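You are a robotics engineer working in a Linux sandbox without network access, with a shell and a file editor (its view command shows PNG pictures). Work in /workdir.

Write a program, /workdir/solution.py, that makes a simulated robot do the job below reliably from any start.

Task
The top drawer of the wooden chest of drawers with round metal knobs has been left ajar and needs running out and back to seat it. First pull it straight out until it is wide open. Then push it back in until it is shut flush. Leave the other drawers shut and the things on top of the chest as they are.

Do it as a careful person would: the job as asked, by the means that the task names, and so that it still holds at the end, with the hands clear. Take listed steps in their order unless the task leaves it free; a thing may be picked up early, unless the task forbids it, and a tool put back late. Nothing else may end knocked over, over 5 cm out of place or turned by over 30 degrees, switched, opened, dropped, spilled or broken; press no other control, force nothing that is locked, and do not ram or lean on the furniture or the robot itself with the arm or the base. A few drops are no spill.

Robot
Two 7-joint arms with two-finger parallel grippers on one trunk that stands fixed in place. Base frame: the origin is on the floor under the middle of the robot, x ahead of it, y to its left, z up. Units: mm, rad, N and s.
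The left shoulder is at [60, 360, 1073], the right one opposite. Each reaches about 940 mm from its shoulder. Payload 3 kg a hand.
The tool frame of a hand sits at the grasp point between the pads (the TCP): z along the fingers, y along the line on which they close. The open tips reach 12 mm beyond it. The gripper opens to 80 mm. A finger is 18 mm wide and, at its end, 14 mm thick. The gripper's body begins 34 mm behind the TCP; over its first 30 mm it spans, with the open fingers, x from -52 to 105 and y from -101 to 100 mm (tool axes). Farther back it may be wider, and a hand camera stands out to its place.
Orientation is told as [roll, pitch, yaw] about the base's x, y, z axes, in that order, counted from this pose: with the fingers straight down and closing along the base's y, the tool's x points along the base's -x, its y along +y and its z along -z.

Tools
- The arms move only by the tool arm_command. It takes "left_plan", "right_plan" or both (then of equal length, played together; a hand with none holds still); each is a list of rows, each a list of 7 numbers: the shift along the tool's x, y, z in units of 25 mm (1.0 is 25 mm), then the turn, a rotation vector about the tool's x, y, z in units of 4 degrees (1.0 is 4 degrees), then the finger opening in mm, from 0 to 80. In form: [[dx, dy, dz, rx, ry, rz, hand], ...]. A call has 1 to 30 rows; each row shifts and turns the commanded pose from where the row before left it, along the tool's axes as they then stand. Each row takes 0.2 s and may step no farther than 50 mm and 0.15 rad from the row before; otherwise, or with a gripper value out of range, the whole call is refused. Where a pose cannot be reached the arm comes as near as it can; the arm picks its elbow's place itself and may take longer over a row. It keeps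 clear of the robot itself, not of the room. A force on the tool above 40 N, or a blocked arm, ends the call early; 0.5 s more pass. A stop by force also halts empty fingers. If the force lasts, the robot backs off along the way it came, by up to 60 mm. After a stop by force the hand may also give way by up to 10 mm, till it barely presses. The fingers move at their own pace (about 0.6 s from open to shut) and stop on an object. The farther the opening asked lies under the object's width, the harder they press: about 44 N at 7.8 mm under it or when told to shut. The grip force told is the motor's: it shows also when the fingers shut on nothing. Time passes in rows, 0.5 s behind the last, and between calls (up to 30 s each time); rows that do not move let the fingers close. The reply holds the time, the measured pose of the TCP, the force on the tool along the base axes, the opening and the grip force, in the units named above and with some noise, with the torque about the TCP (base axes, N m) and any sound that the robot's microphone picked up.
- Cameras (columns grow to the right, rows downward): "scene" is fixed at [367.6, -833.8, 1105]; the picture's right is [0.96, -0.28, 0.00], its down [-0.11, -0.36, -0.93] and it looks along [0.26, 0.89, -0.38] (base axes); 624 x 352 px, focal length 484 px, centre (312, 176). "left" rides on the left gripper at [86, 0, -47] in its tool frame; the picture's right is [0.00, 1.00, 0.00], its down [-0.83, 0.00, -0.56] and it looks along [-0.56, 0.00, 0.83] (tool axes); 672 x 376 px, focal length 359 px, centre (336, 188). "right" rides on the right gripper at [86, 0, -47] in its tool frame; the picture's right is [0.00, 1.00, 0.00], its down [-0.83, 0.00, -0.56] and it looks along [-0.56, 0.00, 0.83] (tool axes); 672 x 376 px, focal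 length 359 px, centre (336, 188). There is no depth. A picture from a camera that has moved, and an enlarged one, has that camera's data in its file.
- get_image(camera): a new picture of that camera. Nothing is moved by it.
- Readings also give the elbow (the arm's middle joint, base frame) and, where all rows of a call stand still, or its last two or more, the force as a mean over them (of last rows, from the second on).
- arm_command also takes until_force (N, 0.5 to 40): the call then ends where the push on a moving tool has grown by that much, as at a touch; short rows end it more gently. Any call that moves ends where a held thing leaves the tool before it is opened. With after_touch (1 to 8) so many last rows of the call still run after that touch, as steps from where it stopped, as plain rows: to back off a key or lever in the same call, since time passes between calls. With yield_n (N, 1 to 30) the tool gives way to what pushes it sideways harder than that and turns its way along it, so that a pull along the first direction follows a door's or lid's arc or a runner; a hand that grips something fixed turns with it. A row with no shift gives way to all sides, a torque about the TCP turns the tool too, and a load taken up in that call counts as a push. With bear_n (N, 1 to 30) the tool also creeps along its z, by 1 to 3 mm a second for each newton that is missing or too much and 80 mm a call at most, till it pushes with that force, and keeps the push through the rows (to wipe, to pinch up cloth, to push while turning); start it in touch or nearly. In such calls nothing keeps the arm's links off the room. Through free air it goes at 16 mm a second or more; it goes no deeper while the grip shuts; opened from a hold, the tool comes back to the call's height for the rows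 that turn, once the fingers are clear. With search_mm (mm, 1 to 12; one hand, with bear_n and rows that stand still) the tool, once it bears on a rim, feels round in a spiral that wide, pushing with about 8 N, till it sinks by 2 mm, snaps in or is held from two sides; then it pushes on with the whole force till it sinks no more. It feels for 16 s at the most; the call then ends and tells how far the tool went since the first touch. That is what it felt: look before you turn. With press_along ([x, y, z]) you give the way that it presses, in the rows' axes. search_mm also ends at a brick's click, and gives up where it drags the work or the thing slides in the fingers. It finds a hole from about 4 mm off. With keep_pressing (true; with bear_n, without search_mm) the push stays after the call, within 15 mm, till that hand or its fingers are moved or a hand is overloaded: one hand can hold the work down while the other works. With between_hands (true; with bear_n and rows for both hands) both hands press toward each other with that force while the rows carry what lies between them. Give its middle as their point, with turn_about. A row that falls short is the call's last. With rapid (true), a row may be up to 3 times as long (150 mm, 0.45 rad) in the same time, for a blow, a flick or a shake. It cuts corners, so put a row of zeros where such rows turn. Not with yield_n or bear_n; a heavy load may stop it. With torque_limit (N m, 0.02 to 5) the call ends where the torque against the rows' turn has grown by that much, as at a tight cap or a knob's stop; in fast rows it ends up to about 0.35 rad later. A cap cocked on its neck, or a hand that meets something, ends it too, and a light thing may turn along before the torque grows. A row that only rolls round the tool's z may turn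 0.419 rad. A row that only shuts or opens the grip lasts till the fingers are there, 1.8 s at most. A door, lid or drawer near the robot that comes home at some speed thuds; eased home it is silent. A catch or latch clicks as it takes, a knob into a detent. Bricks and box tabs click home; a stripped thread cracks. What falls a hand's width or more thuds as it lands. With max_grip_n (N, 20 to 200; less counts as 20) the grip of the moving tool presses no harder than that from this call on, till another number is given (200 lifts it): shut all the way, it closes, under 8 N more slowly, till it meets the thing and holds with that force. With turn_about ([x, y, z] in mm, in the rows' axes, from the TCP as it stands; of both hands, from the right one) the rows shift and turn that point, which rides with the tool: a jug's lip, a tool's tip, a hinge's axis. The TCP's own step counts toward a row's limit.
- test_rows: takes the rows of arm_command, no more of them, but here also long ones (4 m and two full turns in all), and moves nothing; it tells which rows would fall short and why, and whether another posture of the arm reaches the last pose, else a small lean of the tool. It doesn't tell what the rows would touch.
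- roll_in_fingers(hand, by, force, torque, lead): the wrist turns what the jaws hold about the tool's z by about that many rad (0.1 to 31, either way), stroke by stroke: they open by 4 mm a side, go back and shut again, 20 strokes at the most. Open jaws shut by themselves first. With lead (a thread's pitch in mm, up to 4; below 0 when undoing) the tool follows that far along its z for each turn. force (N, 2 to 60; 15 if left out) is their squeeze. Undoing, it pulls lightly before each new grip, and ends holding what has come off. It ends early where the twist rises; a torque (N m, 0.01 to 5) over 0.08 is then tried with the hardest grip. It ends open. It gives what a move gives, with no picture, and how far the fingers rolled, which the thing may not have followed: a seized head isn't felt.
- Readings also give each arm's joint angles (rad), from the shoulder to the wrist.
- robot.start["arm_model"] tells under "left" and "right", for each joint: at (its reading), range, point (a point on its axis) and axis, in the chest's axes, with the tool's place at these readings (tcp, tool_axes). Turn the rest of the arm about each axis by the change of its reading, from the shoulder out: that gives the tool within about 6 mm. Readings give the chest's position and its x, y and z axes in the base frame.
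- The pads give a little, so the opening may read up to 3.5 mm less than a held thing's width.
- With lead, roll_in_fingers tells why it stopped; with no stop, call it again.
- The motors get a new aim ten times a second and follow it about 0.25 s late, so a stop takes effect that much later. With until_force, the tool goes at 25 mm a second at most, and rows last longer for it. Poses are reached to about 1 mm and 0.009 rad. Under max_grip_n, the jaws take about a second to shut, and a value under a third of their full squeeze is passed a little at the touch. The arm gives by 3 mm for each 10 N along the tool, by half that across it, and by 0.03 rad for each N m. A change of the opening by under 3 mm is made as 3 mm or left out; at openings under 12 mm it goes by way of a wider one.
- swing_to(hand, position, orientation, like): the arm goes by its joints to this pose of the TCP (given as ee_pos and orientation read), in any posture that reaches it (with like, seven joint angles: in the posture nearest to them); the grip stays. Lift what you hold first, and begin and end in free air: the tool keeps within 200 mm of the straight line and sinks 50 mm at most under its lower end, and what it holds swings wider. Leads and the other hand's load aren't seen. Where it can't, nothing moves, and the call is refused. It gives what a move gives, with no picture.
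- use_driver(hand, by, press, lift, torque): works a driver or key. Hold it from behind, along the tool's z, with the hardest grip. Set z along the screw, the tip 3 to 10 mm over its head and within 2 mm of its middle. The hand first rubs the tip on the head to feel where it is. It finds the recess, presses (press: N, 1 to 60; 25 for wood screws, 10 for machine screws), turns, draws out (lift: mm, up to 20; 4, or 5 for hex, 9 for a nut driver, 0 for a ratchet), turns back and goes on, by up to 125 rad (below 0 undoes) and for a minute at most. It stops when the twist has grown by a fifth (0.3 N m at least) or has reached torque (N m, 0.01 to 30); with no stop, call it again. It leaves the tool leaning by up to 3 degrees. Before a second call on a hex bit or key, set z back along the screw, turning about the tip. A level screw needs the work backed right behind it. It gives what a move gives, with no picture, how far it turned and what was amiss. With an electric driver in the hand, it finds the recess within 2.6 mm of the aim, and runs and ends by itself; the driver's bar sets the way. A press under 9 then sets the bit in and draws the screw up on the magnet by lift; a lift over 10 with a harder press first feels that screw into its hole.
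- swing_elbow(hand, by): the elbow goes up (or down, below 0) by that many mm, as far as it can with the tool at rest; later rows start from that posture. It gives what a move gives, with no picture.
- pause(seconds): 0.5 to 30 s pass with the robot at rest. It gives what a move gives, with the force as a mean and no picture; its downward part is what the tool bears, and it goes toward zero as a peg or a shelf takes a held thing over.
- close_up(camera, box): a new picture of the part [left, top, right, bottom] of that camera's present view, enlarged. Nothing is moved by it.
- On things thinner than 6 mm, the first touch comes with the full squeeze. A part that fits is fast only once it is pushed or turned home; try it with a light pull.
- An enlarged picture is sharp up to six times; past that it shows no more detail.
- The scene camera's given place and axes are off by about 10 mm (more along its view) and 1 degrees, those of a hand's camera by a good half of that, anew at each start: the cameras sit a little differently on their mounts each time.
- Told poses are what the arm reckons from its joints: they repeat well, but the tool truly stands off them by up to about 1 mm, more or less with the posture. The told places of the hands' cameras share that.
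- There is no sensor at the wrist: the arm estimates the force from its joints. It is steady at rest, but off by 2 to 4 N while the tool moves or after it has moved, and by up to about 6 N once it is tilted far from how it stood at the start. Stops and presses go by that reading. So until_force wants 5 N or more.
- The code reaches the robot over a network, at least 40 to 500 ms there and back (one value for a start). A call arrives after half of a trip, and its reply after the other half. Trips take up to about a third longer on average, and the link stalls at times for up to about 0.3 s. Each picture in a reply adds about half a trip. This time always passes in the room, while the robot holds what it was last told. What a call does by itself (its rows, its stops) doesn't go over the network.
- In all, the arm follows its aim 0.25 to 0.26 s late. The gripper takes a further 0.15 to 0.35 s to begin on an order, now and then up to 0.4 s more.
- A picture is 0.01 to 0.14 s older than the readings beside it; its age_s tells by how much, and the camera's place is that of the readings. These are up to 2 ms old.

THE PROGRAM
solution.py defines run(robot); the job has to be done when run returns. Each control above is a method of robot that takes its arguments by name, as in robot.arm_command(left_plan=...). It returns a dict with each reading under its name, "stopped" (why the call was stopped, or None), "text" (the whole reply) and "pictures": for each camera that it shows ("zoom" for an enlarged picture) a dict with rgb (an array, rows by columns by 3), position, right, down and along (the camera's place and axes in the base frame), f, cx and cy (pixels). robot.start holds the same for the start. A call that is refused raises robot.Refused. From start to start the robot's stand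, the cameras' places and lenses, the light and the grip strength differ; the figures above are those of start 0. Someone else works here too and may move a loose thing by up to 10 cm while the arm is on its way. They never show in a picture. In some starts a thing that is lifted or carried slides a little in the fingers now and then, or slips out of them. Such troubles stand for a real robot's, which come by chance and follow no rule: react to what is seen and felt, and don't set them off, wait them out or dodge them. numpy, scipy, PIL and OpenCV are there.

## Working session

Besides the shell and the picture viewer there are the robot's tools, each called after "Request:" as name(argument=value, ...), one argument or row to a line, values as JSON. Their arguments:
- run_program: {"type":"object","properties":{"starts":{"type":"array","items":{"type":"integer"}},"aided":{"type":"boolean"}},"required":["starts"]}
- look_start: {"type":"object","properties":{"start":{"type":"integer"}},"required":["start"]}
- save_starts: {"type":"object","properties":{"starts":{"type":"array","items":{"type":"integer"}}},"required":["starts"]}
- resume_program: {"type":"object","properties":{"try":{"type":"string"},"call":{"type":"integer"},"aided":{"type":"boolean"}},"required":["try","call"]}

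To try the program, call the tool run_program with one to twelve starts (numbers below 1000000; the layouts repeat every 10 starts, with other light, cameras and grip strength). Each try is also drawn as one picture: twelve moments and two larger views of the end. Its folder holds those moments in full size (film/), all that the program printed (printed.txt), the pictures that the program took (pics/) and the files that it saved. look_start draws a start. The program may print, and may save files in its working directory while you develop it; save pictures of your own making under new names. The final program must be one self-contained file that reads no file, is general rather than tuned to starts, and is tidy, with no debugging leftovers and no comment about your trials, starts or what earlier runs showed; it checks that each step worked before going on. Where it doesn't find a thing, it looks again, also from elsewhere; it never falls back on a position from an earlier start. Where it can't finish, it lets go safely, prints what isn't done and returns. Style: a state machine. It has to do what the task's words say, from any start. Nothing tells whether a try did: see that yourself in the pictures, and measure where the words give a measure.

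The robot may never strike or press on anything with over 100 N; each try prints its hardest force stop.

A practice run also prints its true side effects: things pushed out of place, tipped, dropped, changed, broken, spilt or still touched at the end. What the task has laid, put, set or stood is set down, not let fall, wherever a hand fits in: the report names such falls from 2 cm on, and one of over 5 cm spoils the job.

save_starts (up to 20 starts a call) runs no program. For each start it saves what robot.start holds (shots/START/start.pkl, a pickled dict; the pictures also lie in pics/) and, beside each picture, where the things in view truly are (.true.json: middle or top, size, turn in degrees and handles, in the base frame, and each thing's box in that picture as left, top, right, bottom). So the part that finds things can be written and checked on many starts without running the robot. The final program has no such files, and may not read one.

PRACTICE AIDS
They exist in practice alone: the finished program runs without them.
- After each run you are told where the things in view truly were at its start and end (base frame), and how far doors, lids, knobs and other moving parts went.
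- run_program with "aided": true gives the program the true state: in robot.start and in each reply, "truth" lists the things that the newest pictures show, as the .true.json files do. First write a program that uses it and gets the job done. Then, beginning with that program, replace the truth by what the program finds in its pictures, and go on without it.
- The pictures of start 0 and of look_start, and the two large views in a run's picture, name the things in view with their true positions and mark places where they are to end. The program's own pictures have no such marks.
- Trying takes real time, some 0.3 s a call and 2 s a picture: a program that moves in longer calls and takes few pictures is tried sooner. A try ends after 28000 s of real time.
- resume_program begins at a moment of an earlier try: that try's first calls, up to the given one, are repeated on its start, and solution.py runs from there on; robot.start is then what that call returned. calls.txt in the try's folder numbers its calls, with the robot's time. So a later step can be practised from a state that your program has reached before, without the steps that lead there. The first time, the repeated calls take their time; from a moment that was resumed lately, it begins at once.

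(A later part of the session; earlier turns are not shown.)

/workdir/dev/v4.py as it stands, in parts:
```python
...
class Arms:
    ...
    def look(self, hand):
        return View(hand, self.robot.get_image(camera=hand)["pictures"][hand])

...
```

```bash
cd /workdir; ls runs/034_start122; for s in 120 122 128 137; do echo == $s; cut -c1-110 runs/034_start$s/calls.txt | awk '{printf "%s | ", $0} END {print ""}' | sed 's/arm_command/A/g; s/get_image/IMG/g' | cut -c1-4200; done
```

```text
calls.txt
film
film.png
pics
printed.txt
solution.py
== 120
1 2.2 s A | 2 2.3 s IMG | 3 2.4 s IMG | 4 4.9 s A | 5 4.9 s IMG | 6 5.1 s IMG | 7 7.2 s A | 8 10.9 s A | 9 11.0 s IMG | 10 14.3 s swing_to | 11 14.4 s test_rows | 12 15.8 s A | 13 15.8 s IMG | 14 19.6 s A | 15 19.6 s IMG | 16 23.2 s A | 17 23.3 s IMG | 18 25.7 s A | 19 25.8 s IMG | 20 26.7 s test_rows | 21 27.7 s A | 22 28.9 s A | 23 30.9 s A | 24 32.5 s A | 25 33.9 s A | 26 34.9 s A | 27 36.9 s A | 28 38.9 s A | 29 39.7 s A | 30 40.5 s A | 31 41.2 s A | 32 42.0 s A | 33 42.9 s A | 34 43.7 s A | 35 44.5 s A | 36 49.0 s A | 37 53.7 s A | 38 58.3 s A | 39 62.9 s A | 40 67.5 s A | 41 71.2 s A | 42 72.0 s A | 43 72.8 s A | 44 73.6 s A | 45 74.4 s A | 46 75.2 s A | 47 76.0 s A | 48 78.0 s A | 49 79.2 s A | 50 80.3 s A | 51 82.5 s A | 52 84.4 s A | 53 85.2 s A | 54 86.0 s A | 55 86.8 s A | 56 87.6 s A | 57 88.4 s A | 58 89.2 s A | 59 90.0 s A | 60 94.6 s A | 61 99.2 s A | 62 103.7 s A | 63 108.3 s A | 64 112.9 s A | 65 117.5 s A | 66 121.4 s A | 67 122.2 s A | 68 123.0 s A | 69 123.8 s A | 70 124.6 s A | 71 125.4 s A | 72 127.4 s A | 73 129.0 s A | 74 129.1 s IMG | 75 130.1 s A | 76 132.6 s A | 
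== 122
1 2.1 s A | 2 2.4 s IMG | 3 2.8 s IMG | 4 5.6 s A | 5 5.9 s IMG | 6 6.3 s IMG | 7 8.8 s A | 8 12.4 s A | 9 12.7 s IMG | 10 16.3 s swing_to | 11 16.6 s test_rows | 12 18.3 s A | 13 18.7 s IMG | 14 22.7 s A | 15 23.0 s IMG | 16 27.2 s A | 17 27.5 s IMG | 18 30.0 s A | 19 30.3 s IMG | 20 31.4 s test_rows | 21 32.5 s A | 22 34.0 s A | 23 36.2 s A | 24 37.8 s A | 25 39.3 s A | 26 40.5 s A | 27 42.8 s A | 28 44.6 s A | 29 45.6 s A | 30 46.7 s A | 31 47.7 s A | 32 48.7 s A | 33 49.7 s A | 34 50.7 s A | 35 51.7 s A | 36 52.7 s A | 37 57.5 s A | 38 62.3 s A | 39 67.1 s A | 40 71.9 s A | 41 76.7 s A | 42 80.5 s A | 43 81.5 s A | 44 82.6 s A | 45 83.6 s A | 46 84.7 s A | 47 85.7 s A | 48 86.7 s A | 49 87.7 s A | 50 90.1 s A | 51 91.5 s A | 52 92.9 s A | 53 95.4 s A | 54 97.5 s A | 55 98.5 s A | 56 99.5 s A | 57 100.5 s A | 58 101.5 s A | 59 102.5 s A | 60 103.5 s A | 61 104.5 s A | 62 105.5 s A | 63 109.2 s A | 64 110.2 s A | 65 111.2 s A | 66 112.2 s A | 67 113.1 s A | 68 114.2 s A | 69 115.2 s A | 70 116.2 s A | 71 117.2 s A | 72 118.2 s A | 73 123.2 s A | 74 124.2 s A | 75 125.2 s A | 76 126.2 s A | 77 127.2 s A | 78 128.3 s A | 79 129.2 s A | 80 130.2 s A | 81 131.2 s A | 82 133.6 s A | 83 134.6 s A | 84 135.6 s A | 85 136.7 s A | 86 137.7 s A | 87 138.6 s A | 88 139.6 s A | 89 140.7 s A | 90 141.6 s A | 91 146.4 s A | 92 151.3 s A | 93 156.1 s A | 94 160.9 s A | 95 163.5 s A | 96 164.6 s A | 97 165.6 s A | 98 166.6 s A | 99 167.6 s A | 100 168.6 s A | 101 169.6 s A | 102 172.2 s A | 103 174.0 s A | 104 174.3 s IMG | 105 175.7 s A | 106 178.3 s A | 
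== 128
1 2.5 s A | 2 2.7 s IMG | 3 3.1 s IMG | 4 5.7 s A | 5 6.0 s IMG | 6 6.3 s IMG | 7 8.6 s A | 8 12.2 s A | 9 12.4 s IMG | 10 15.9 s swing_to | 11 16.1 s test_rows | 12 17.7 s A | 13 17.9 s IMG | 14 21.8 s A | 15 22.1 s IMG | 16 26.0 s A | 17 26.3 s IMG | 18 28.5 s A | 19 28.7 s IMG | 20 29.7 s test_rows | 21 30.8 s A | 22 32.2 s A | 23 34.3 s A | 24 36.0 s A | 25 37.6 s A | 26 38.7 s A | 27 40.9 s A | 28 42.5 s A | 29 43.4 s A | 30 44.4 s A | 31 45.3 s A | 32 46.3 s A | 33 47.2 s A | 34 48.2 s A | 35 49.1 s A | 36 53.9 s A | 37 58.6 s A | 38 63.4 s A | 39 68.1 s A | 40 71.6 s A | 41 72.5 s A | 42 73.5 s A | 43 74.4 s A | 44 75.4 s A | 45 76.3 s A | 46 77.2 s A | 47 78.2 s A | 48 79.2 s A | 49 83.9 s A | 50 85.1 s A | 51 86.0 s A | 52 87.0 s A | 53 87.9 s A | 54 88.9 s A | 55 89.8 s A | 56 90.8 s A | 57 92.7 s A | 58 94.1 s A | 59 95.4 s A | 60 97.7 s A | 61 99.5 s A | 62 100.4 s A | 63 101.4 s A | 64 102.3 s A | 65 103.3 s A | 66 104.2 s A | 67 105.2 s A | 68 106.1 s A | 69 110.8 s A | 70 115.6 s A | 71 120.3 s A | 72 125.1 s A | 73 129.8 s A | 74 133.4 s A | 75 134.3 s A | 76 135.3 s A | 77 136.2 s A | 78 137.2 s A | 79 138.1 s A | 80 139.1 s A | 81 140.0 s A | 82 140.9 s A | 83 143.4 s A | 84 144.3 s A | 85 145.2 s A | 86 146.2 s A | 87 147.2 s A | 88 148.1 s A | 89 149.1 s A | 90 150.0 s A | 91 151.0 s A | 92 153.8 s A | 93 154.8 s A | 94 155.7 s A | 95 156.7 s A | 96 157.6 s A | 97 158.6 s A | 98 160.7 s A | 99 162.6 s A | 100 162.9 s IMG | 101 164.1 s A | 102 166.7 s A | 
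== 137
1 2.2 s A | 2 2.4 s IMG | 3 2.6 s IMG | 4 5.2 s A | 5 5.4 s IMG | 6 5.7 s IMG | 7 7.7 s A | 8 11.4 s A | 9 11.6 s IMG | 10 15.1 s swing_to | 11 15.3 s test_rows | 12 16.8 s A | 13 16.9 s IMG | 14 20.5 s A | 15 20.7 s IMG | 16 24.4 s A | 17 24.6 s IMG | 18 26.7 s A | 19 26.9 s IMG | 20 27.6 s test_rows | 21 28.6 s A | 22 29.9 s A | 23 32.3 s A | 24 34.3 s A | 25 35.6 s A | 26 36.6 s A | 27 38.8 s A | 28 40.3 s A | 29 42.0 s A | 30 43.1 s A | 31 45.3 s A | 32 47.1 s A | 33 48.0 s A | 34 48.9 s A | 35 49.8 s A | 36 50.6 s A | 37 51.5 s A | 38 52.4 s A | 39 53.2 s A | 40 54.1 s A | 41 58.8 s A | 42 63.5 s A | 43 68.2 s A | 44 72.8 s A | 45 77.5 s A | 46 81.3 s A | 47 82.2 s A | 48 83.0 s A | 49 83.9 s A | 50 84.8 s A | 51 85.7 s A | 52 86.5 s A | 53 87.4 s A | 54 89.3 s A | 55 90.6 s A | 56 91.9 s A | 57 94.3 s A | 58 95.7 s A | 59 96.6 s A | 60 97.5 s A | 61 98.3 s A | 62 99.2 s A | 63 100.1 s A | 64 101.0 s A | 65 101.8 s A | 66 102.7 s A | 67 106.1 s A | 68 107.0 s A | 69 107.9 s A | 70 108.8 s A | 71 109.6 s A | 72 110.5 s A | 73 111.4 s A | 74 112.3 s A | 75 113.1 s A | 76 114.0 s A | 77 114.9 s A | 78 119.6 s A | 79 123.5 s A | 80 124.4 s A | 81 125.3 s A | 82 126.2 s A | 83 127.0 s A | 84 127.9 s A | 85 128.8 s A | 86 129.7 s A | 87 130.6 s A | 88 131.4 s A | 89 136.1 s A | 90 140.8 s A | 91 145.4 s A | 92 150.4 s A | 93 151.3 s A | 94 152.2 s A | 95 153.0 s A | 96 153.9 s A | 97 154.8 s A | 98 155.7 s A | 99 158.0 s A | 100 159.6 s A | 101 159.8 s IMG | 102 161.0 s A | 103 163.4 s A | 
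```

View /workdir/runs/034_start122/film.png

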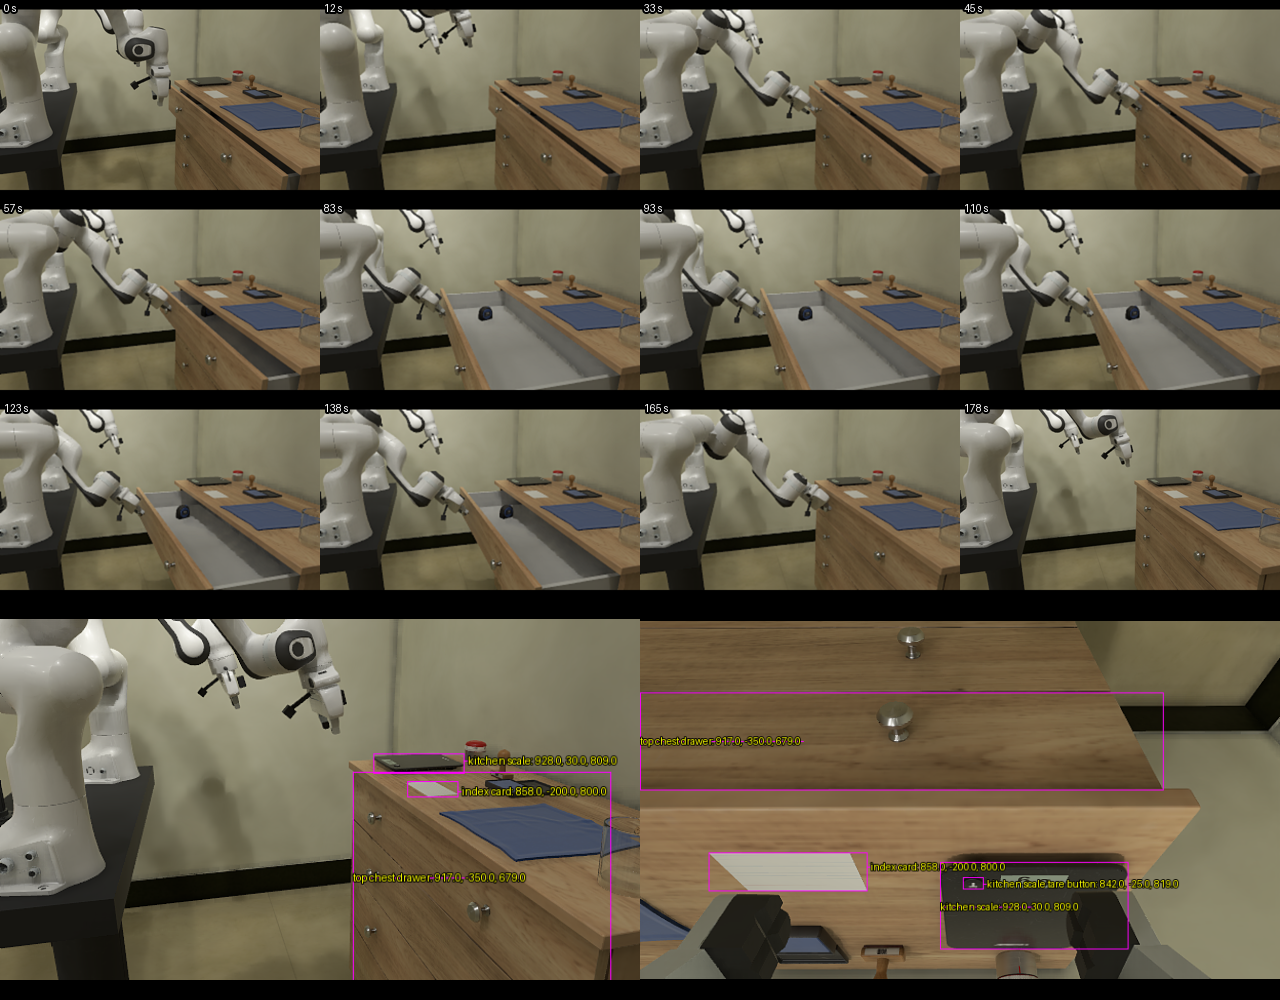

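Request:
run_program(
  starts=[2140,3251,4362,5473,6584,7695,8706,9817,10928,21039,32144,43258],
)

```text
start 2140: the program ran to its end; ended at 153 s after 76 calls; force stops 0; side effects: none; picture: runs/035_start2140/film.png
truly, at the start (base frame, mm): top chest drawer middle [867.0, -300.0, 679.0], slid to 50.0 (shut 0.0, open 343.0); kitchen scale middle [928.0, 80.0, 809.0], turned -90.0 degrees; tumbler middle [888.0, -700.0, 846.0], turned 0.0 degrees; index card middle [858.0, -150.0, 800.0], turned -90.0 degrees
truly, at the end (base frame, mm): top chest drawer middle [917.0, -300.0, 679.0], slid to 0.0 (shut 0.0, open 343.0); kitchen scale tare button middle [842.0, 25.0, 819.0], slid to -0.0 (shut 0.0, open 2.0); index card middle [858.0, -150.0, 800.0], turned -90.0 degrees; kitchen scale middle [928.0, 80.0, 809.0], turned -90.0 degrees; tape measure middle [977.0, -50.0, 686.0], turned 20.0 degrees
truly, parts that move: top chest drawer slides from 0 (shut) to 343 (open) mm: 50 at the start, 0 to 343 on the way, 0 at the end; kitchen scale tare button slides from 0 (shut) to 2 (open) mm: -0 at the start, -0 to -0 on the way, -0 at the end; second chest drawer slides from 0 (shut) to 343 (open) mm: 0 at the start, 0 to 0 on the way, 0 at the end; dial turns from 0 (shut) to 355 (open) degrees: 0 at the start, 0 to 0 on the way, 0 at the end
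The top drawer was pulled out to its end stop, about 342 mm.
It is shut, -1.2 mm from the plane of the other drawers as measured.

start 3251: the program ran to its end; ended at 146 s after 79 calls; force stops 0; side effects: none; picture: runs/035_start3251/film.png
truly, at the start (base frame, mm): top chest drawer middle [817.0, -200.0, 679.0], slid to 50.0 (shut 0.0, open 343.0); index card middle [808.0, -50.0, 800.0], turned -90.0 degrees; kitchen scale middle [878.0, 180.0, 809.0], turned -90.0 degrees; microfibre cloth middle [865.0, -367.0, 803.0], its own corners [[732.0, -240.0, 803.0], [737.0, -490.0, 803.0], [989.0, -488.0, 803.0], [985.0, -239.0, 804.0]], 100% lying open; tape measure middle [877.0, 50.0, 686.0], turned 20.0 degrees; ink pad middle [1018.0, -120.0, 808.0], turned -90.0 degrees
truly, at the end (base frame, mm): top chest drawer middle [867.0, -200.0, 679.0], slid to 0.0 (shut 0.0, open 343.0); index card middle [808.0, -50.0, 800.0], turned -90.0 degrees; kitchen scale middle [878.0, 180.0, 809.0], turned -90.0 degrees; tumbler middle [838.0, -600.0, 846.0], turned 0.0 degrees; ink pad middle [1018.0, -120.0, 808.0], turned -90.0 degrees; microfibre cloth middle [865.0, -367.0, 803.0], its own corners [[732.0, -240.0, 803.0], [737.0, -490.0, 803.0], [989.0, -488.0, 803.0], [985.0, -239.0, 804.0]], 100% lying open
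truly, parts that move: top chest drawer slides from 0 (shut) to 343 (open) mm: 50 at the start, 0 to 343 on the way, 0 at the end; kitchen scale tare button slides from 0 (shut) to 2 (open) mm: -0 at the start, -0 to -0 on the way, -0 at the end; second chest drawer slides from 0 (shut) to 343 (open) mm: 0 at the start, 0 to 0 on the way, 0 at the end; dial turns from 0 (shut) to 355 (open) degrees: 0 at the start, 0 to 0 on the way, 0 at the end
The top drawer was pulled out to its end stop, about 343 mm.
It is shut, -0.1 mm from the plane of the other drawers as measured.

start 4362: the program ran to its end; ended at 140 s after 77 calls; force stops 0; side effects: none; picture: runs/035_start4362/film.png
truly, at the start (base frame, mm): top chest drawer middle [867.0, -350.0, 679.0], slid to 50.0 (shut 0.0, open 343.0); index card middle [858.0, -200.0, 800.0], turned -90.0 degrees; kitchen scale tare button middle [842.0, -25.0, 819.0], slid to -0.0 (shut 0.0, open 2.0); microfibre cloth middle [915.0, -517.0, 803.0], its own corners [[782.0, -390.0, 803.0], [787.0, -640.0, 803.0], [1039.0, -638.0, 803.0], [1035.0, -389.0, 804.0]], 100% lying open; kitchen scale middle [928.0, 30.0, 809.0], turned -90.0 degrees
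truly, at the end (base frame, mm): top chest drawer middle [917.0, -350.0, 679.0], slid to 0.0 (shut 0.0, open 343.0); kitchen scale tare button middle [842.0, -25.0, 819.0], slid to -0.0 (shut 0.0, open 2.0); index card middle [858.0, -200.0, 800.0], turned -90.0 degrees; kitchen scale middle [928.0, 30.0, 809.0], turned -90.0 degrees; tape measure middle [977.0, -100.0, 686.0], turned 20.0 degrees
truly, parts that move: top chest drawer slides from 0 (shut) to 343 (open) mm: 50 at the start, -0 to 343 on the way, 0 at the end; kitchen scale tare button slides from 0 (shut) to 2 (open) mm: -0 at the start, -0 to -0 on the way, -0 at the end; second chest drawer slides from 0 (shut) to 343 (open) mm: 0 at the start, 0 to 0 on the way, 0 at the end
The top drawer was pulled out to its end stop, about 343 mm.
It is shut, -0.5 mm from the plane of the other drawers as measured.

start 5473: the program ran to its end; ended at 140 s after 77 calls; force stops 0; side effects: none; picture: runs/035_start5473/film.png
truly, at the start (base frame, mm): top chest drawer middle [867.0, -300.0, 679.0], slid to 50.0 (shut 0.0, open 343.0); kitchen scale tare button middle [842.0, 25.0, 819.0], slid to -0.0 (shut 0.0, open 2.0); index card middle [858.0, -150.0, 800.0], turned -90.0 degrees; kitchen scale middle [928.0, 80.0, 809.0], turned -90.0 degrees; microfibre cloth middle [915.0, -467.0, 803.0], its own corners [[782.0, -340.0, 803.0], [787.0, -590.0, 803.0], [1039.0, -588.0, 803.0], [1035.0, -339.0, 804.0]], 100% lying open
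truly, at the end (base frame, mm): top chest drawer middle [917.0, -300.0, 679.0], slid to 0.0 (shut 0.0, open 343.0); kitchen scale tare button middle [842.0, 25.0, 819.0], slid to -0.0 (shut 0.0, open 2.0); index card middle [858.0, -150.0, 800.0], turned -90.0 degrees; kitchen scale middle [928.0, 80.0, 809.0], turned -90.0 degrees; tape measure middle [977.0, -50.0, 686.0], turned 20.0 degrees
truly, parts that move: top chest drawer slides from 0 (shut) to 343 (open) mm: 50 at the start, 0 to 343 on the way, 0 at the end; kitchen scale tare button slides from 0 (shut) to 2 (open) mm: -0 at the start, -0 to -0 on the way, -0 at the end; second chest drawer slides from 0 (shut) to 343 (open) mm: 0 at the start, 0 to 0 on the way, 0 at the end
The top drawer was pulled out to its end stop, about 343 mm.
It is shut, -0.1 mm from the plane of the other drawers as measured.

start 6584: the program ran to its end; ended at 162 s after 89 calls; force stops 1, the hardest at 40 N; side effects: none; picture: runs/035_start6584/film.png
truly, at the start (base frame, mm): top chest drawer middle [896.0, 401.0, 679.0], slid to 50.0 (shut 0.0, open 343.0); kitchen scale middle [670.0, 713.0, 809.0], turned -45.0 degrees; index card middle [784.0, 500.0, 800.0], turned -45.0 degrees; tape measure middle [762.0, 620.0, 686.0], turned 65.0 degrees
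truly, at the end (base frame, mm): top chest drawer middle [931.0, 436.0, 679.0], slid to 0.0 (shut 0.0, open 343.0); index card middle [784.0, 500.0, 800.0], turned -45.0 degrees; kitchen scale middle [670.0, 713.0, 809.0], turned -45.0 degrees; ink pad middle [981.0, 599.0, 808.0], turned -45.0 degrees
truly, parts that move: top chest drawer slides from 0 (shut) to 343 (open) mm: 50 at the start, 0 to 343 on the way, 0 at the end; kitchen scale tare button slides from 0 (shut) to 2 (open) mm: -0 at the start, -0 to -0 on the way, -0 at the end; second chest drawer slides from 0 (shut) to 343 (open) mm: 0 at the start, 0 to 0 on the way, 0 at the end; dial turns from 0 (shut) to 355 (open) degrees: 0 at the start, 0 to 0 on the way, 0 at the end
The top drawer was pulled out to its end stop, about 344 mm.
It is shut, -0.1 mm from the plane of the other drawers as measured.

start 7695: the program ran to its end; ended at 174 s after 115 calls; force stops 0; side effects: none; picture: runs/035_start7695/film.png
truly, at the start (base frame, mm): top chest drawer middle [867.0, -350.0, 679.0], slid to 50.0 (shut 0.0, open 343.0); index card middle [858.0, -200.0, 800.0], turned -90.0 degrees; microfibre cloth middle [915.0, -517.0, 803.0], its own corners [[782.0, -390.0, 803.0], [787.0, -640.0, 803.0], [1039.0, -638.0, 803.0], [1035.0, -389.0, 804.0]], 100% lying open; kitchen scale middle [928.0, 30.0, 809.0], turned -90.0 degrees
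truly, at the end (base frame, mm): top chest drawer middle [917.0, -350.0, 679.0], slid to 0.0 (shut 0.0, open 343.0); kitchen scale tare button middle [842.0, -25.0, 819.0], slid to -0.0 (shut 0.0, open 2.0); index card middle [858.0, -200.0, 800.0], turned -90.0 degrees; kitchen scale middle [928.0, 30.0, 809.0], turned -90.0 degrees; tape measure middle [977.0, -100.0, 686.0], turned 20.0 degrees
truly, parts that move: top chest drawer slides from 0 (shut) to 343 (open) mm: 50 at the start, -0 to 343 on the way, 0 at the end; kitchen scale tare button slides from 0 (shut) to 2 (open) mm: -0 at the start, -0 to -0 on the way, -0 at the end; second chest drawer slides from 0 (shut) to 343 (open) mm: 0 at the start, 0 to 0 on the way, 0 at the end; dial turns from 0 (shut) to 355 (open) degrees: 0 at the start, 0 to 0 on the way, 0 at the end
The knob slipped or the drawer stuck; taking a new hold.
The top drawer was pulled out to its end stop, about 347 mm.
It is shut, +1.6 mm from the plane of the other drawers as measured.

start 8706: the program ran to its end; ended at 236 s after 140 calls; force stops 0; side effects: none; picture: runs/035_start8706/film.png
truly, at the start (base frame, mm): top chest drawer middle [867.0, -300.0, 679.0], slid to 50.0 (shut 0.0, open 343.0); index card middle [858.0, -150.0, 800.0], turned -90.0 degrees; microfibre cloth middle [915.0, -467.0, 803.0], its own corners [[782.0, -340.0, 803.0], [787.0, -590.0, 803.0], [1039.0, -588.0, 803.0], [1035.0, -339.0, 804.0]], 100% lying open; kitchen scale middle [928.0, 80.0, 809.0], turned -90.0 degrees; tape measure middle [927.0, -50.0, 686.0], turned 20.0 degrees; ink pad middle [1068.0, -220.0, 808.0], turned -90.0 degrees
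truly, at the end (base frame, mm): top chest drawer middle [917.0, -300.0, 679.0], slid to 0.0 (shut 0.0, open 343.0); kitchen scale tare button middle [842.0, 25.0, 819.0], slid to -0.0 (shut 0.0, open 2.0); index card middle [858.0, -150.0, 800.0], turned -90.0 degrees; kitchen scale middle [928.0, 80.0, 809.0], turned -90.0 degrees; tape measure middle [977.0, -50.0, 686.0], turned 20.0 degrees
truly, parts that move: top chest drawer slides from 0 (shut) to 343 (open) mm: 50 at the start, 0 to 343 on the way, 0 at the end; kitchen scale tare button slides from 0 (shut) to 2 (open) mm: -0 at the start, -0 to -0 on the way, -0 at the end; second chest drawer slides from 0 (shut) to 343 (open) mm: 0 at the start, 0 to 0 on the way, 0 at the end; dial turns from 0 (shut) to 355 (open) degrees: 0 at the start, 0 to 0 on the way, 0 at the end
The knob slipped or the drawer stuck; taking a new hold.
The top drawer was pulled out to its end stop, about 343 mm.
It is shut, +1.7 mm from the plane of the other drawers as measured.

start 9817: the program ran to its end; ended at 153 s after 92 calls; force stops 0; side effects: none; picture: runs/035_start9817/film.png
truly, at the start (base frame, mm): top chest drawer middle [817.0, -200.0, 679.0], slid to 50.0 (shut 0.0, open 343.0); microfibre cloth middle [865.0, -367.0, 803.0], its own corners [[732.0, -240.0, 803.0], [737.0, -490.0, 803.0], [989.0, -488.0, 803.0], [985.0, -239.0, 804.0]], 100% lying open; index card middle [808.0, -50.0, 800.0], turned -90.0 degrees; kitchen scale middle [878.0, 180.0, 809.0], turned -90.0 degrees; ink pad middle [1018.0, -120.0, 808.0], turned -90.0 degrees; tape measure middle [877.0, 50.0, 686.0], turned 20.0 degrees
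truly, at the end (base frame, mm): top chest drawer middle [867.0, -200.0, 679.0], slid to 0.0 (shut 0.0, open 343.0); index card middle [808.0, -50.0, 800.0], turned -90.0 degrees; kitchen scale middle [878.0, 180.0, 809.0], turned -90.0 degrees; tumbler middle [838.0, -600.0, 846.0], turned 0.0 degrees; ink pad middle [1018.0, -120.0, 808.0], turned -90.0 degrees; microfibre cloth middle [865.0, -367.0, 803.0], its own corners [[732.0, -240.0, 803.0], [737.0, -490.0, 803.0], [989.0, -488.0, 803.0], [985.0, -239.0, 804.0]], 100% lying open
truly, parts that move: top chest drawer slides from 0 (shut) to 343 (open) mm: 50 at the start, 0 to 343 on the way, 0 at the end; kitchen scale tare button slides from 0 (shut) to 2 (open) mm: -0 at the start, -0 to -0 on the way, -0 at the end; second chest drawer slides from 0 (shut) to 343 (open) mm: 0 at the start, 0 to 0 on the way, 0 at the end; dial turns from 0 (shut) to 355 (open) degrees: 0 at the start, 0 to 0 on the way, 0 at the end
The top drawer was pulled out to its end stop, about 343 mm.
It is shut, -0.2 mm from the plane of the other drawers as measured.

start 10928: the program ran to its end; ended at 142 s after 87 calls; force stops 0; side effects: none; picture: runs/035_start10928/film.png
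truly, at the start (base frame, mm): top chest drawer middle [867.0, -350.0, 679.0], slid to 50.0 (shut 0.0, open 343.0); kitchen scale middle [928.0, 30.0, 809.0], turned -90.0 degrees; index card middle [858.0, -200.0, 800.0], turned -90.0 degrees
truly, at the end (base frame, mm): top chest drawer middle [917.0, -350.0, 679.0], slid to 0.0 (shut 0.0, open 343.0); kitchen scale tare button middle [842.0, -25.0, 819.0], slid to -0.0 (shut 0.0, open 2.0); index card middle [858.0, -200.0, 800.0], turned -90.0 degrees; kitchen scale middle [928.0, 30.0, 809.0], turned -90.0 degrees; tape measure middle [977.0, -100.0, 686.0], turned 20.0 degrees
truly, parts that move: top chest drawer slides from 0 (shut) to 343 (open) mm: 50 at the start, -0 to 343 on the way, 0 at the end; kitchen scale tare button slides from 0 (shut) to 2 (open) mm: -0 at the start, -0 to -0 on the way, -0 at the end; second chest drawer slides from 0 (shut) to 343 (open) mm: 0 at the start, 0 to 0 on the way, 0 at the end; dial turns from 0 (shut) to 355 (open) degrees: 0 at the start, 0 to 0 on the way, 0 at the end
The top drawer was pulled out to its end stop, about 344 mm.
It is shut, +0.9 mm from the plane of the other drawers as measured.

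start 21039: the program ran to its end; ended at 141 s after 78 calls; force stops 1, the hardest at 40 N; side effects: none; picture: runs/035_start21039/film.png
truly, at the start (base frame, mm): top chest drawer middle [867.0, -300.0, 679.0], slid to 50.0 (shut 0.0, open 343.0); kitchen scale tare button middle [842.0, 25.0, 819.0], slid to -0.0 (shut 0.0, open 2.0); kitchen scale middle [928.0, 80.0, 809.0], turned -90.0 degrees; index card middle [858.0, -150.0, 800.0], turned -90.0 degrees
truly, at the end (base frame, mm): top chest drawer middle [917.0, -300.0, 679.0], slid to 0.0 (shut 0.0, open 343.0); kitchen scale tare button middle [842.0, 25.0, 819.0], slid to -0.0 (shut 0.0, open 2.0); index card middle [858.0, -150.0, 800.0], turned -90.0 degrees; kitchen scale middle [928.0, 80.0, 809.0], turned -90.0 degrees; tape measure middle [977.0, -50.0, 686.0], turned 20.0 degrees
truly, parts that move: top chest drawer slides from 0 (shut) to 343 (open) mm: 50 at the start, -0 to 343 on the way, 0 at the end; kitchen scale tare button slides from 0 (shut) to 2 (open) mm: -0 at the start, -0 to -0 on the way, -0 at the end; second chest drawer slides from 0 (shut) to 343 (open) mm: 0 at the start, 0 to 0 on the way, 0 at the end
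The top drawer was pulled out to its end stop, about 344 mm.
It is shut, +0.9 mm from the plane of the other drawers as measured.

start 32144: the program ran to its end; ended at 130 s after 79 calls; force stops 2, the hardest at 40 N; side effects: none; picture: runs/035_start32144/film.png
truly, at the start (base frame, mm): top chest drawer middle [896.0, 401.0, 679.0], slid to 50.0 (shut 0.0, open 343.0); kitchen scale tare button middle [648.0, 613.0, 819.0], slid to -0.0 (shut 0.0, open 2.0); kitchen scale middle [670.0, 713.0, 809.0], turned -45.0 degrees; index card middle [783.0, 501.0, 800.0], turned -45.0 degrees; tape measure middle [762.0, 620.0, 686.0], turned 65.0 degrees
truly, at the end (base frame, mm): top chest drawer middle [931.0, 436.0, 679.0], slid to 0.0 (shut 0.0, open 343.0); kitchen scale tare button middle [648.0, 613.0, 819.0], slid to -0.0 (shut 0.0, open 2.0); index card middle [783.0, 501.0, 800.0], turned -45.0 degrees; kitchen scale middle [670.0, 713.0, 809.0], turned -45.0 degrees; ink pad middle [981.0, 599.0, 808.0], turned -45.0 degrees
truly, parts that move: top chest drawer slides from 0 (shut) to 343 (open) mm: 50 at the start, 0 to 343 on the way, 0 at the end; kitchen scale tare button slides from 0 (shut) to 2 (open) mm: -0 at the start, -0 to -0 on the way, -0 at the end; second chest drawer slides from 0 (shut) to 343 (open) mm: 0 at the start, 0 to 0 on the way, 0 at the end
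The top drawer was pulled out to its end stop, about 344 mm.
It is shut, -1.2 mm from the plane of the other drawers as measured.

start 43258: the program ran to its end; ended at 142 s after 75 calls; force stops 1, the hardest at 40 N; side effects: none; picture: runs/035_start43258/film.png
truly, at the start (base frame, mm): top chest drawer middle [867.0, -350.0, 679.0], slid to 50.0 (shut 0.0, open 343.0); kitchen scale middle [928.0, 30.0, 809.0], turned -90.0 degrees; index card middle [858.0, -200.0, 800.0], turned -90.0 degrees
truly, at the end (base frame, mm): top chest drawer middle [917.0, -350.0, 679.0], slid to 0.0 (shut 0.0, open 343.0); kitchen scale tare button middle [842.0, -25.0, 819.0], slid to -0.0 (shut 0.0, open 2.0); index card middle [858.0, -200.0, 800.0], turned -90.0 degrees; kitchen scale middle [928.0, 30.0, 809.0], turned -90.0 degrees; tape measure middle [977.0, -100.0, 686.0], turned 20.0 degrees
truly, parts that move: top chest drawer slides from 0 (shut) to 343 (open) mm: 50 at the start, 0 to 343 on the way, 0 at the end; kitchen scale tare button slides from 0 (shut) to 2 (open) mm: -0 at the start, -0 to -0 on the way, -0 at the end; second chest drawer slides from 0 (shut) to 343 (open) mm: 0 at the start, 0 to 0 on the way, 0 at the end; dial turns from 0 (shut) to 355 (open) degrees: 0 at the start, 0 to 0 on the way, 0 at the end
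The top drawer was pulled out to its end stop, about 343 mm.
It is shut, -0.7 mm from the plane of the other drawers as measured.
```

```bash
cd /workdir; for d in runs/03[345]_*; do echo -n "$(basename $d): looks=$(grep -c get_image $d/calls.txt) elbow=$(grep -c swing_elbow $d/calls.txt) same=$(cmp -s $d/solution.py solution.py && echo y); "; done; echo; for s in 8706 7695; do echo == $s; awk '{printf "%s | ", $0} END {print ""}' runs/035_start$s/calls.txt | sed 's/arm_command/A/g; s/get_image/IMG/g; s/ s / /g'; done; grep -n -i -E "open\(|import |start [0-9]|trial|truth" solution.py; python3 -m pyflakes solution.py 2>&1 | head
```

```text
033_start88: looks=10 elbow=0 same=y; 034_start120: looks=10 elbow=0 same=y; 034_start121: looks=10 elbow=0 same=y; 034_start122: looks=10 elbow=0 same=y; 034_start123: looks=10 elbow=0 same=y; 034_start124: looks=10 elbow=0 same=y; 034_start125: looks=10 elbow=0 same=y; 034_start126: looks=10 elbow=0 same=y; 034_start127: looks=10 elbow=0 same=y; 034_start128: looks=10 elbow=0 same=y; 034_start129: looks=10 elbow=0 same=y; 034_start134: looks=10 elbow=0 same=y; 034_start137: looks=10 elbow=0 same=y; 035_start10928: looks=10 elbow=0 same=y; 035_start21039: looks=10 elbow=0 same=y; 035_start2140: looks=10 elbow=0 same=y; 035_start32144: looks=10 elbow=0 same=y; 035_start3251: looks=10 elbow=0 same=y; 035_start43258: looks=10 elbow=0 same=y; 035_start4362: looks=10 elbow=0 same=y; 035_start5473: looks=10 elbow=0 same=y; 035_start6584: looks=10 elbow=0 same=y; 035_start7695: looks=11 elbow=0 same=y; 035_start8706: looks=12 elbow=0 same=y; 035_start9817: looks=10 elbow=0 same=y; 
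== 8706
1 2.3 A | 2 2.6 IMG | 3 3.2 IMG | 4 6.0 A | 5 6.3 IMG | 6 6.9 IMG | 7 9.4 A | 8 13.4 A | 9 13.8 IMG | 10 17.4 swing_to | 11 17.7 test_rows | 12 19.3 A | 13 19.7 IMG | 14 23.8 A | 15 24.2 IMG | 16 28.3 A | 17 28.6 IMG | 18 31.3 A | 19 31.6 IMG | 20 34.7 A | 21 35.0 IMG | 22 36.1 test_rows | 23 38.4 A | 24 39.8 A | 25 42.6 A | 26 44.8 A | 27 47.0 A | 28 48.3 A | 29 51.0 A | 30 52.6 A | 31 53.7 A | 32 54.7 A | 33 55.8 A | 34 56.9 A | 35 57.9 A | 36 59.0 A | 37 60.0 A | 38 61.1 A | 39 62.1 A | 40 65.5 A | 41 66.5 A | 42 67.6 A | 43 68.6 A | 44 69.7 A | 45 70.8 A | 46 71.8 A | 47 72.8 A | 48 73.9 A | 49 74.9 A | 50 76.0 A | 51 79.0 A | 52 80.0 A | 53 81.1 A | 54 82.1 A | 55 83.2 A | 56 84.2 A | 57 85.3 A | 58 86.3 A | 59 87.4 A | 60 88.4 A | 61 93.3 A | 62 98.1 A | 63 103.3 A | 64 104.5 A | 65 105.5 A | 66 107.8 A | 67 109.6 A | 68 110.0 IMG | 69 112.0 A | 70 113.5 A | 71 116.0 A | 72 117.7 A | 73 120.0 A | 74 121.2 A | 75 123.7 A | 76 125.8 A | 77 128.6 A | 78 129.8 A | 79 132.3 A | 80 134.4 A | 81 135.5 A | 82 136.7 A | 83 137.7 A | 84 138.7 A | 85 139.8 A | 86 140.8 A | 87 141.9 A | 88 142.9 A | 89 144.0 A | 90 148.5 A | 91 149.6 A | 92 150.6 A | 93 151.7 A | 94 152.7 A | 95 153.8 A | 96 154.8 A | 97 155.9 A | 98 156.9 A | 99 157.9 A | 100 159.0 A | 101 161.8 A | 102 162.8 A | 103 163.8 A | 104 164.9 A | 105 166.0 A | 106 167.0 A | 107 168.1 A | 108 169.2 A | 109 170.2 A | 110 172.3 A | 111 173.8 A | 112 175.2 A | 113 177.9 A | 114 179.7 A | 115 180.7 A | 116 181.8 A | 117 182.8 A | 118 183.9 A | 119 184.9 A | 120 186.0 A | 121 187.0 A | 122 188.1 A | 123 192.9 A | 124 197.8 A | 125 202.6 A | 126 207.5 A | 127 212.3 A | 128 217.2 A | 129 221.1 A | 130 222.2 A | 131 223.2 A | 132 224.3 A | 133 225.3 A | 134 226.4 A | 135 227.4 A | 136 229.9 A | 137 231.8 A | 138 232.2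 IMG | 139 233.6 A | 140 236.3 A | 
== 7695
1 2.2 A | 2 2.3 IMG | 3 2.5 IMG | 4 4.9 A | 5 5.1 IMG | 6 5.2 IMG | 7 7.3 A | 8 10.7 A | 9 10.8 IMG | 10 14.1 swing_to | 11 14.2 test_rows | 12 15.6 A | 13 15.7 IMG | 14 19.5 A | 15 19.6 IMG | 16 23.3 A | 17 23.4 IMG | 18 25.7 A | 19 25.8 IMG | 20 26.6 test_rows | 21 27.6 A | 22 28.8 A | 23 31.0 A | 24 32.6 A | 25 34.1 A | 26 35.1 A | 27 37.3 A | 28 39.2 A | 29 40.0 A | 30 40.8 A | 31 41.6 A | 32 42.5 A | 33 43.3 A | 34 44.1 A | 35 44.9 A | 36 48.7 A | 37 49.5 A | 38 50.4 A | 39 51.2 A | 40 52.0 A | 41 52.8 A | 42 53.6 A | 43 54.4 A | 44 55.2 A | 45 56.0 A | 46 60.9 A | 47 61.7 A | 48 62.5 A | 49 63.5 A | 50 64.3 A | 51 65.1 A | 52 65.9 A | 53 66.7 A | 54 67.6 A | 55 72.2 A | 56 76.8 A | 57 81.4 A | 58 82.6 A | 59 83.4 A | 60 84.4 A | 61 85.3 A | 62 87.8 A | 63 89.4 A | 64 89.5 IMG | 65 91.2 A | 66 92.4 A | 67 94.9 A | 68 96.1 A | 69 97.5 A | 70 98.5 A | 71 100.9 A | 72 102.3 A | 73 103.2 A | 74 104.0 A | 75 104.8 A | 76 105.6 A | 77 106.4 A | 78 107.2 A | 79 108.0 A | 80 111.4 A | 81 112.2 A | 82 113.0 A | 83 113.8 A | 84 114.7 A | 85 115.5 A | 86 116.3 A | 87 118.7 A | 88 120.0 A | 89 121.2 A | 90 123.8 A | 91 125.5 A | 92 126.3 A | 93 127.1 A | 94 127.9 A | 95 128.7 A | 96 129.5 A | 97 130.3 A | 98 131.1 A | 99 135.7 A | 100 140.3 A | 101 144.9 A | 102 149.6 A | 103 154.2 A | 104 158.8 A | 105 162.2 A | 106 163.1 A | 107 163.9 A | 108 164.7 A | 109 165.5 A | 110 166.3 A | 111 168.1 A | 112 169.9 A | 113 170.0 IMG | 114 171.1 A | 115 173.5 A | 
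11:import itertools
12:from dataclasses import dataclass, replace
13:from enum import Enum, auto
15:import cv2
16:import numpy as np
17:from scipy.optimize import least_squares
18:from scipy.spatial.transform import Rotation
59:TRIAL_STEP, TRIAL_TRAVEL = 1.5, 5
703:            self.drag(way * TRIAL_STEP, TRIAL_STEP)
704:            if self.advance(start, way) > TRIAL_TRAVEL and self.holds_knob():
python3.13: No module named pyflakes
```

View /workdir/runs/035_start8706/film.png

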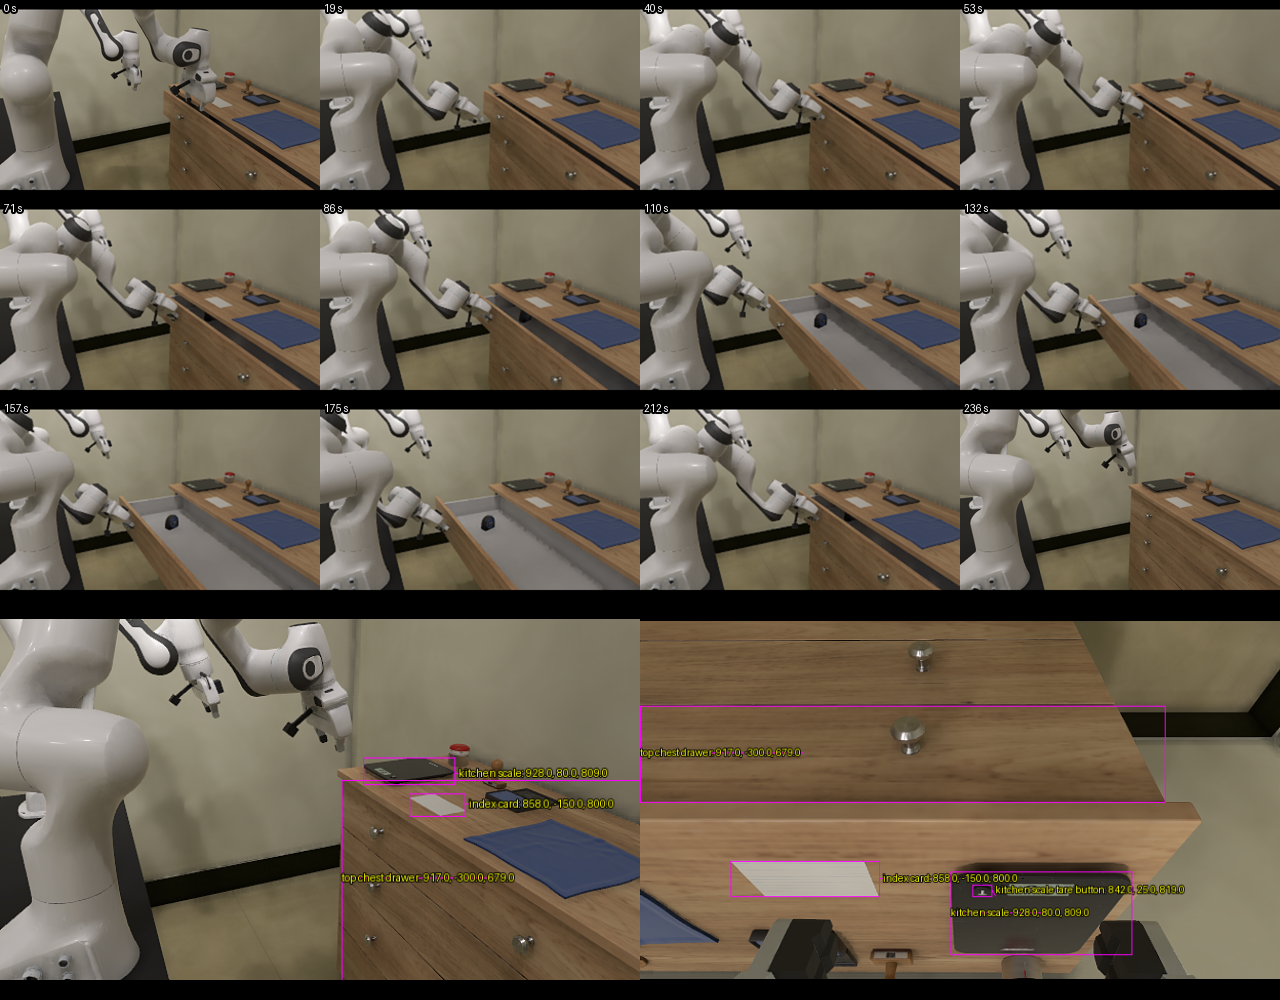

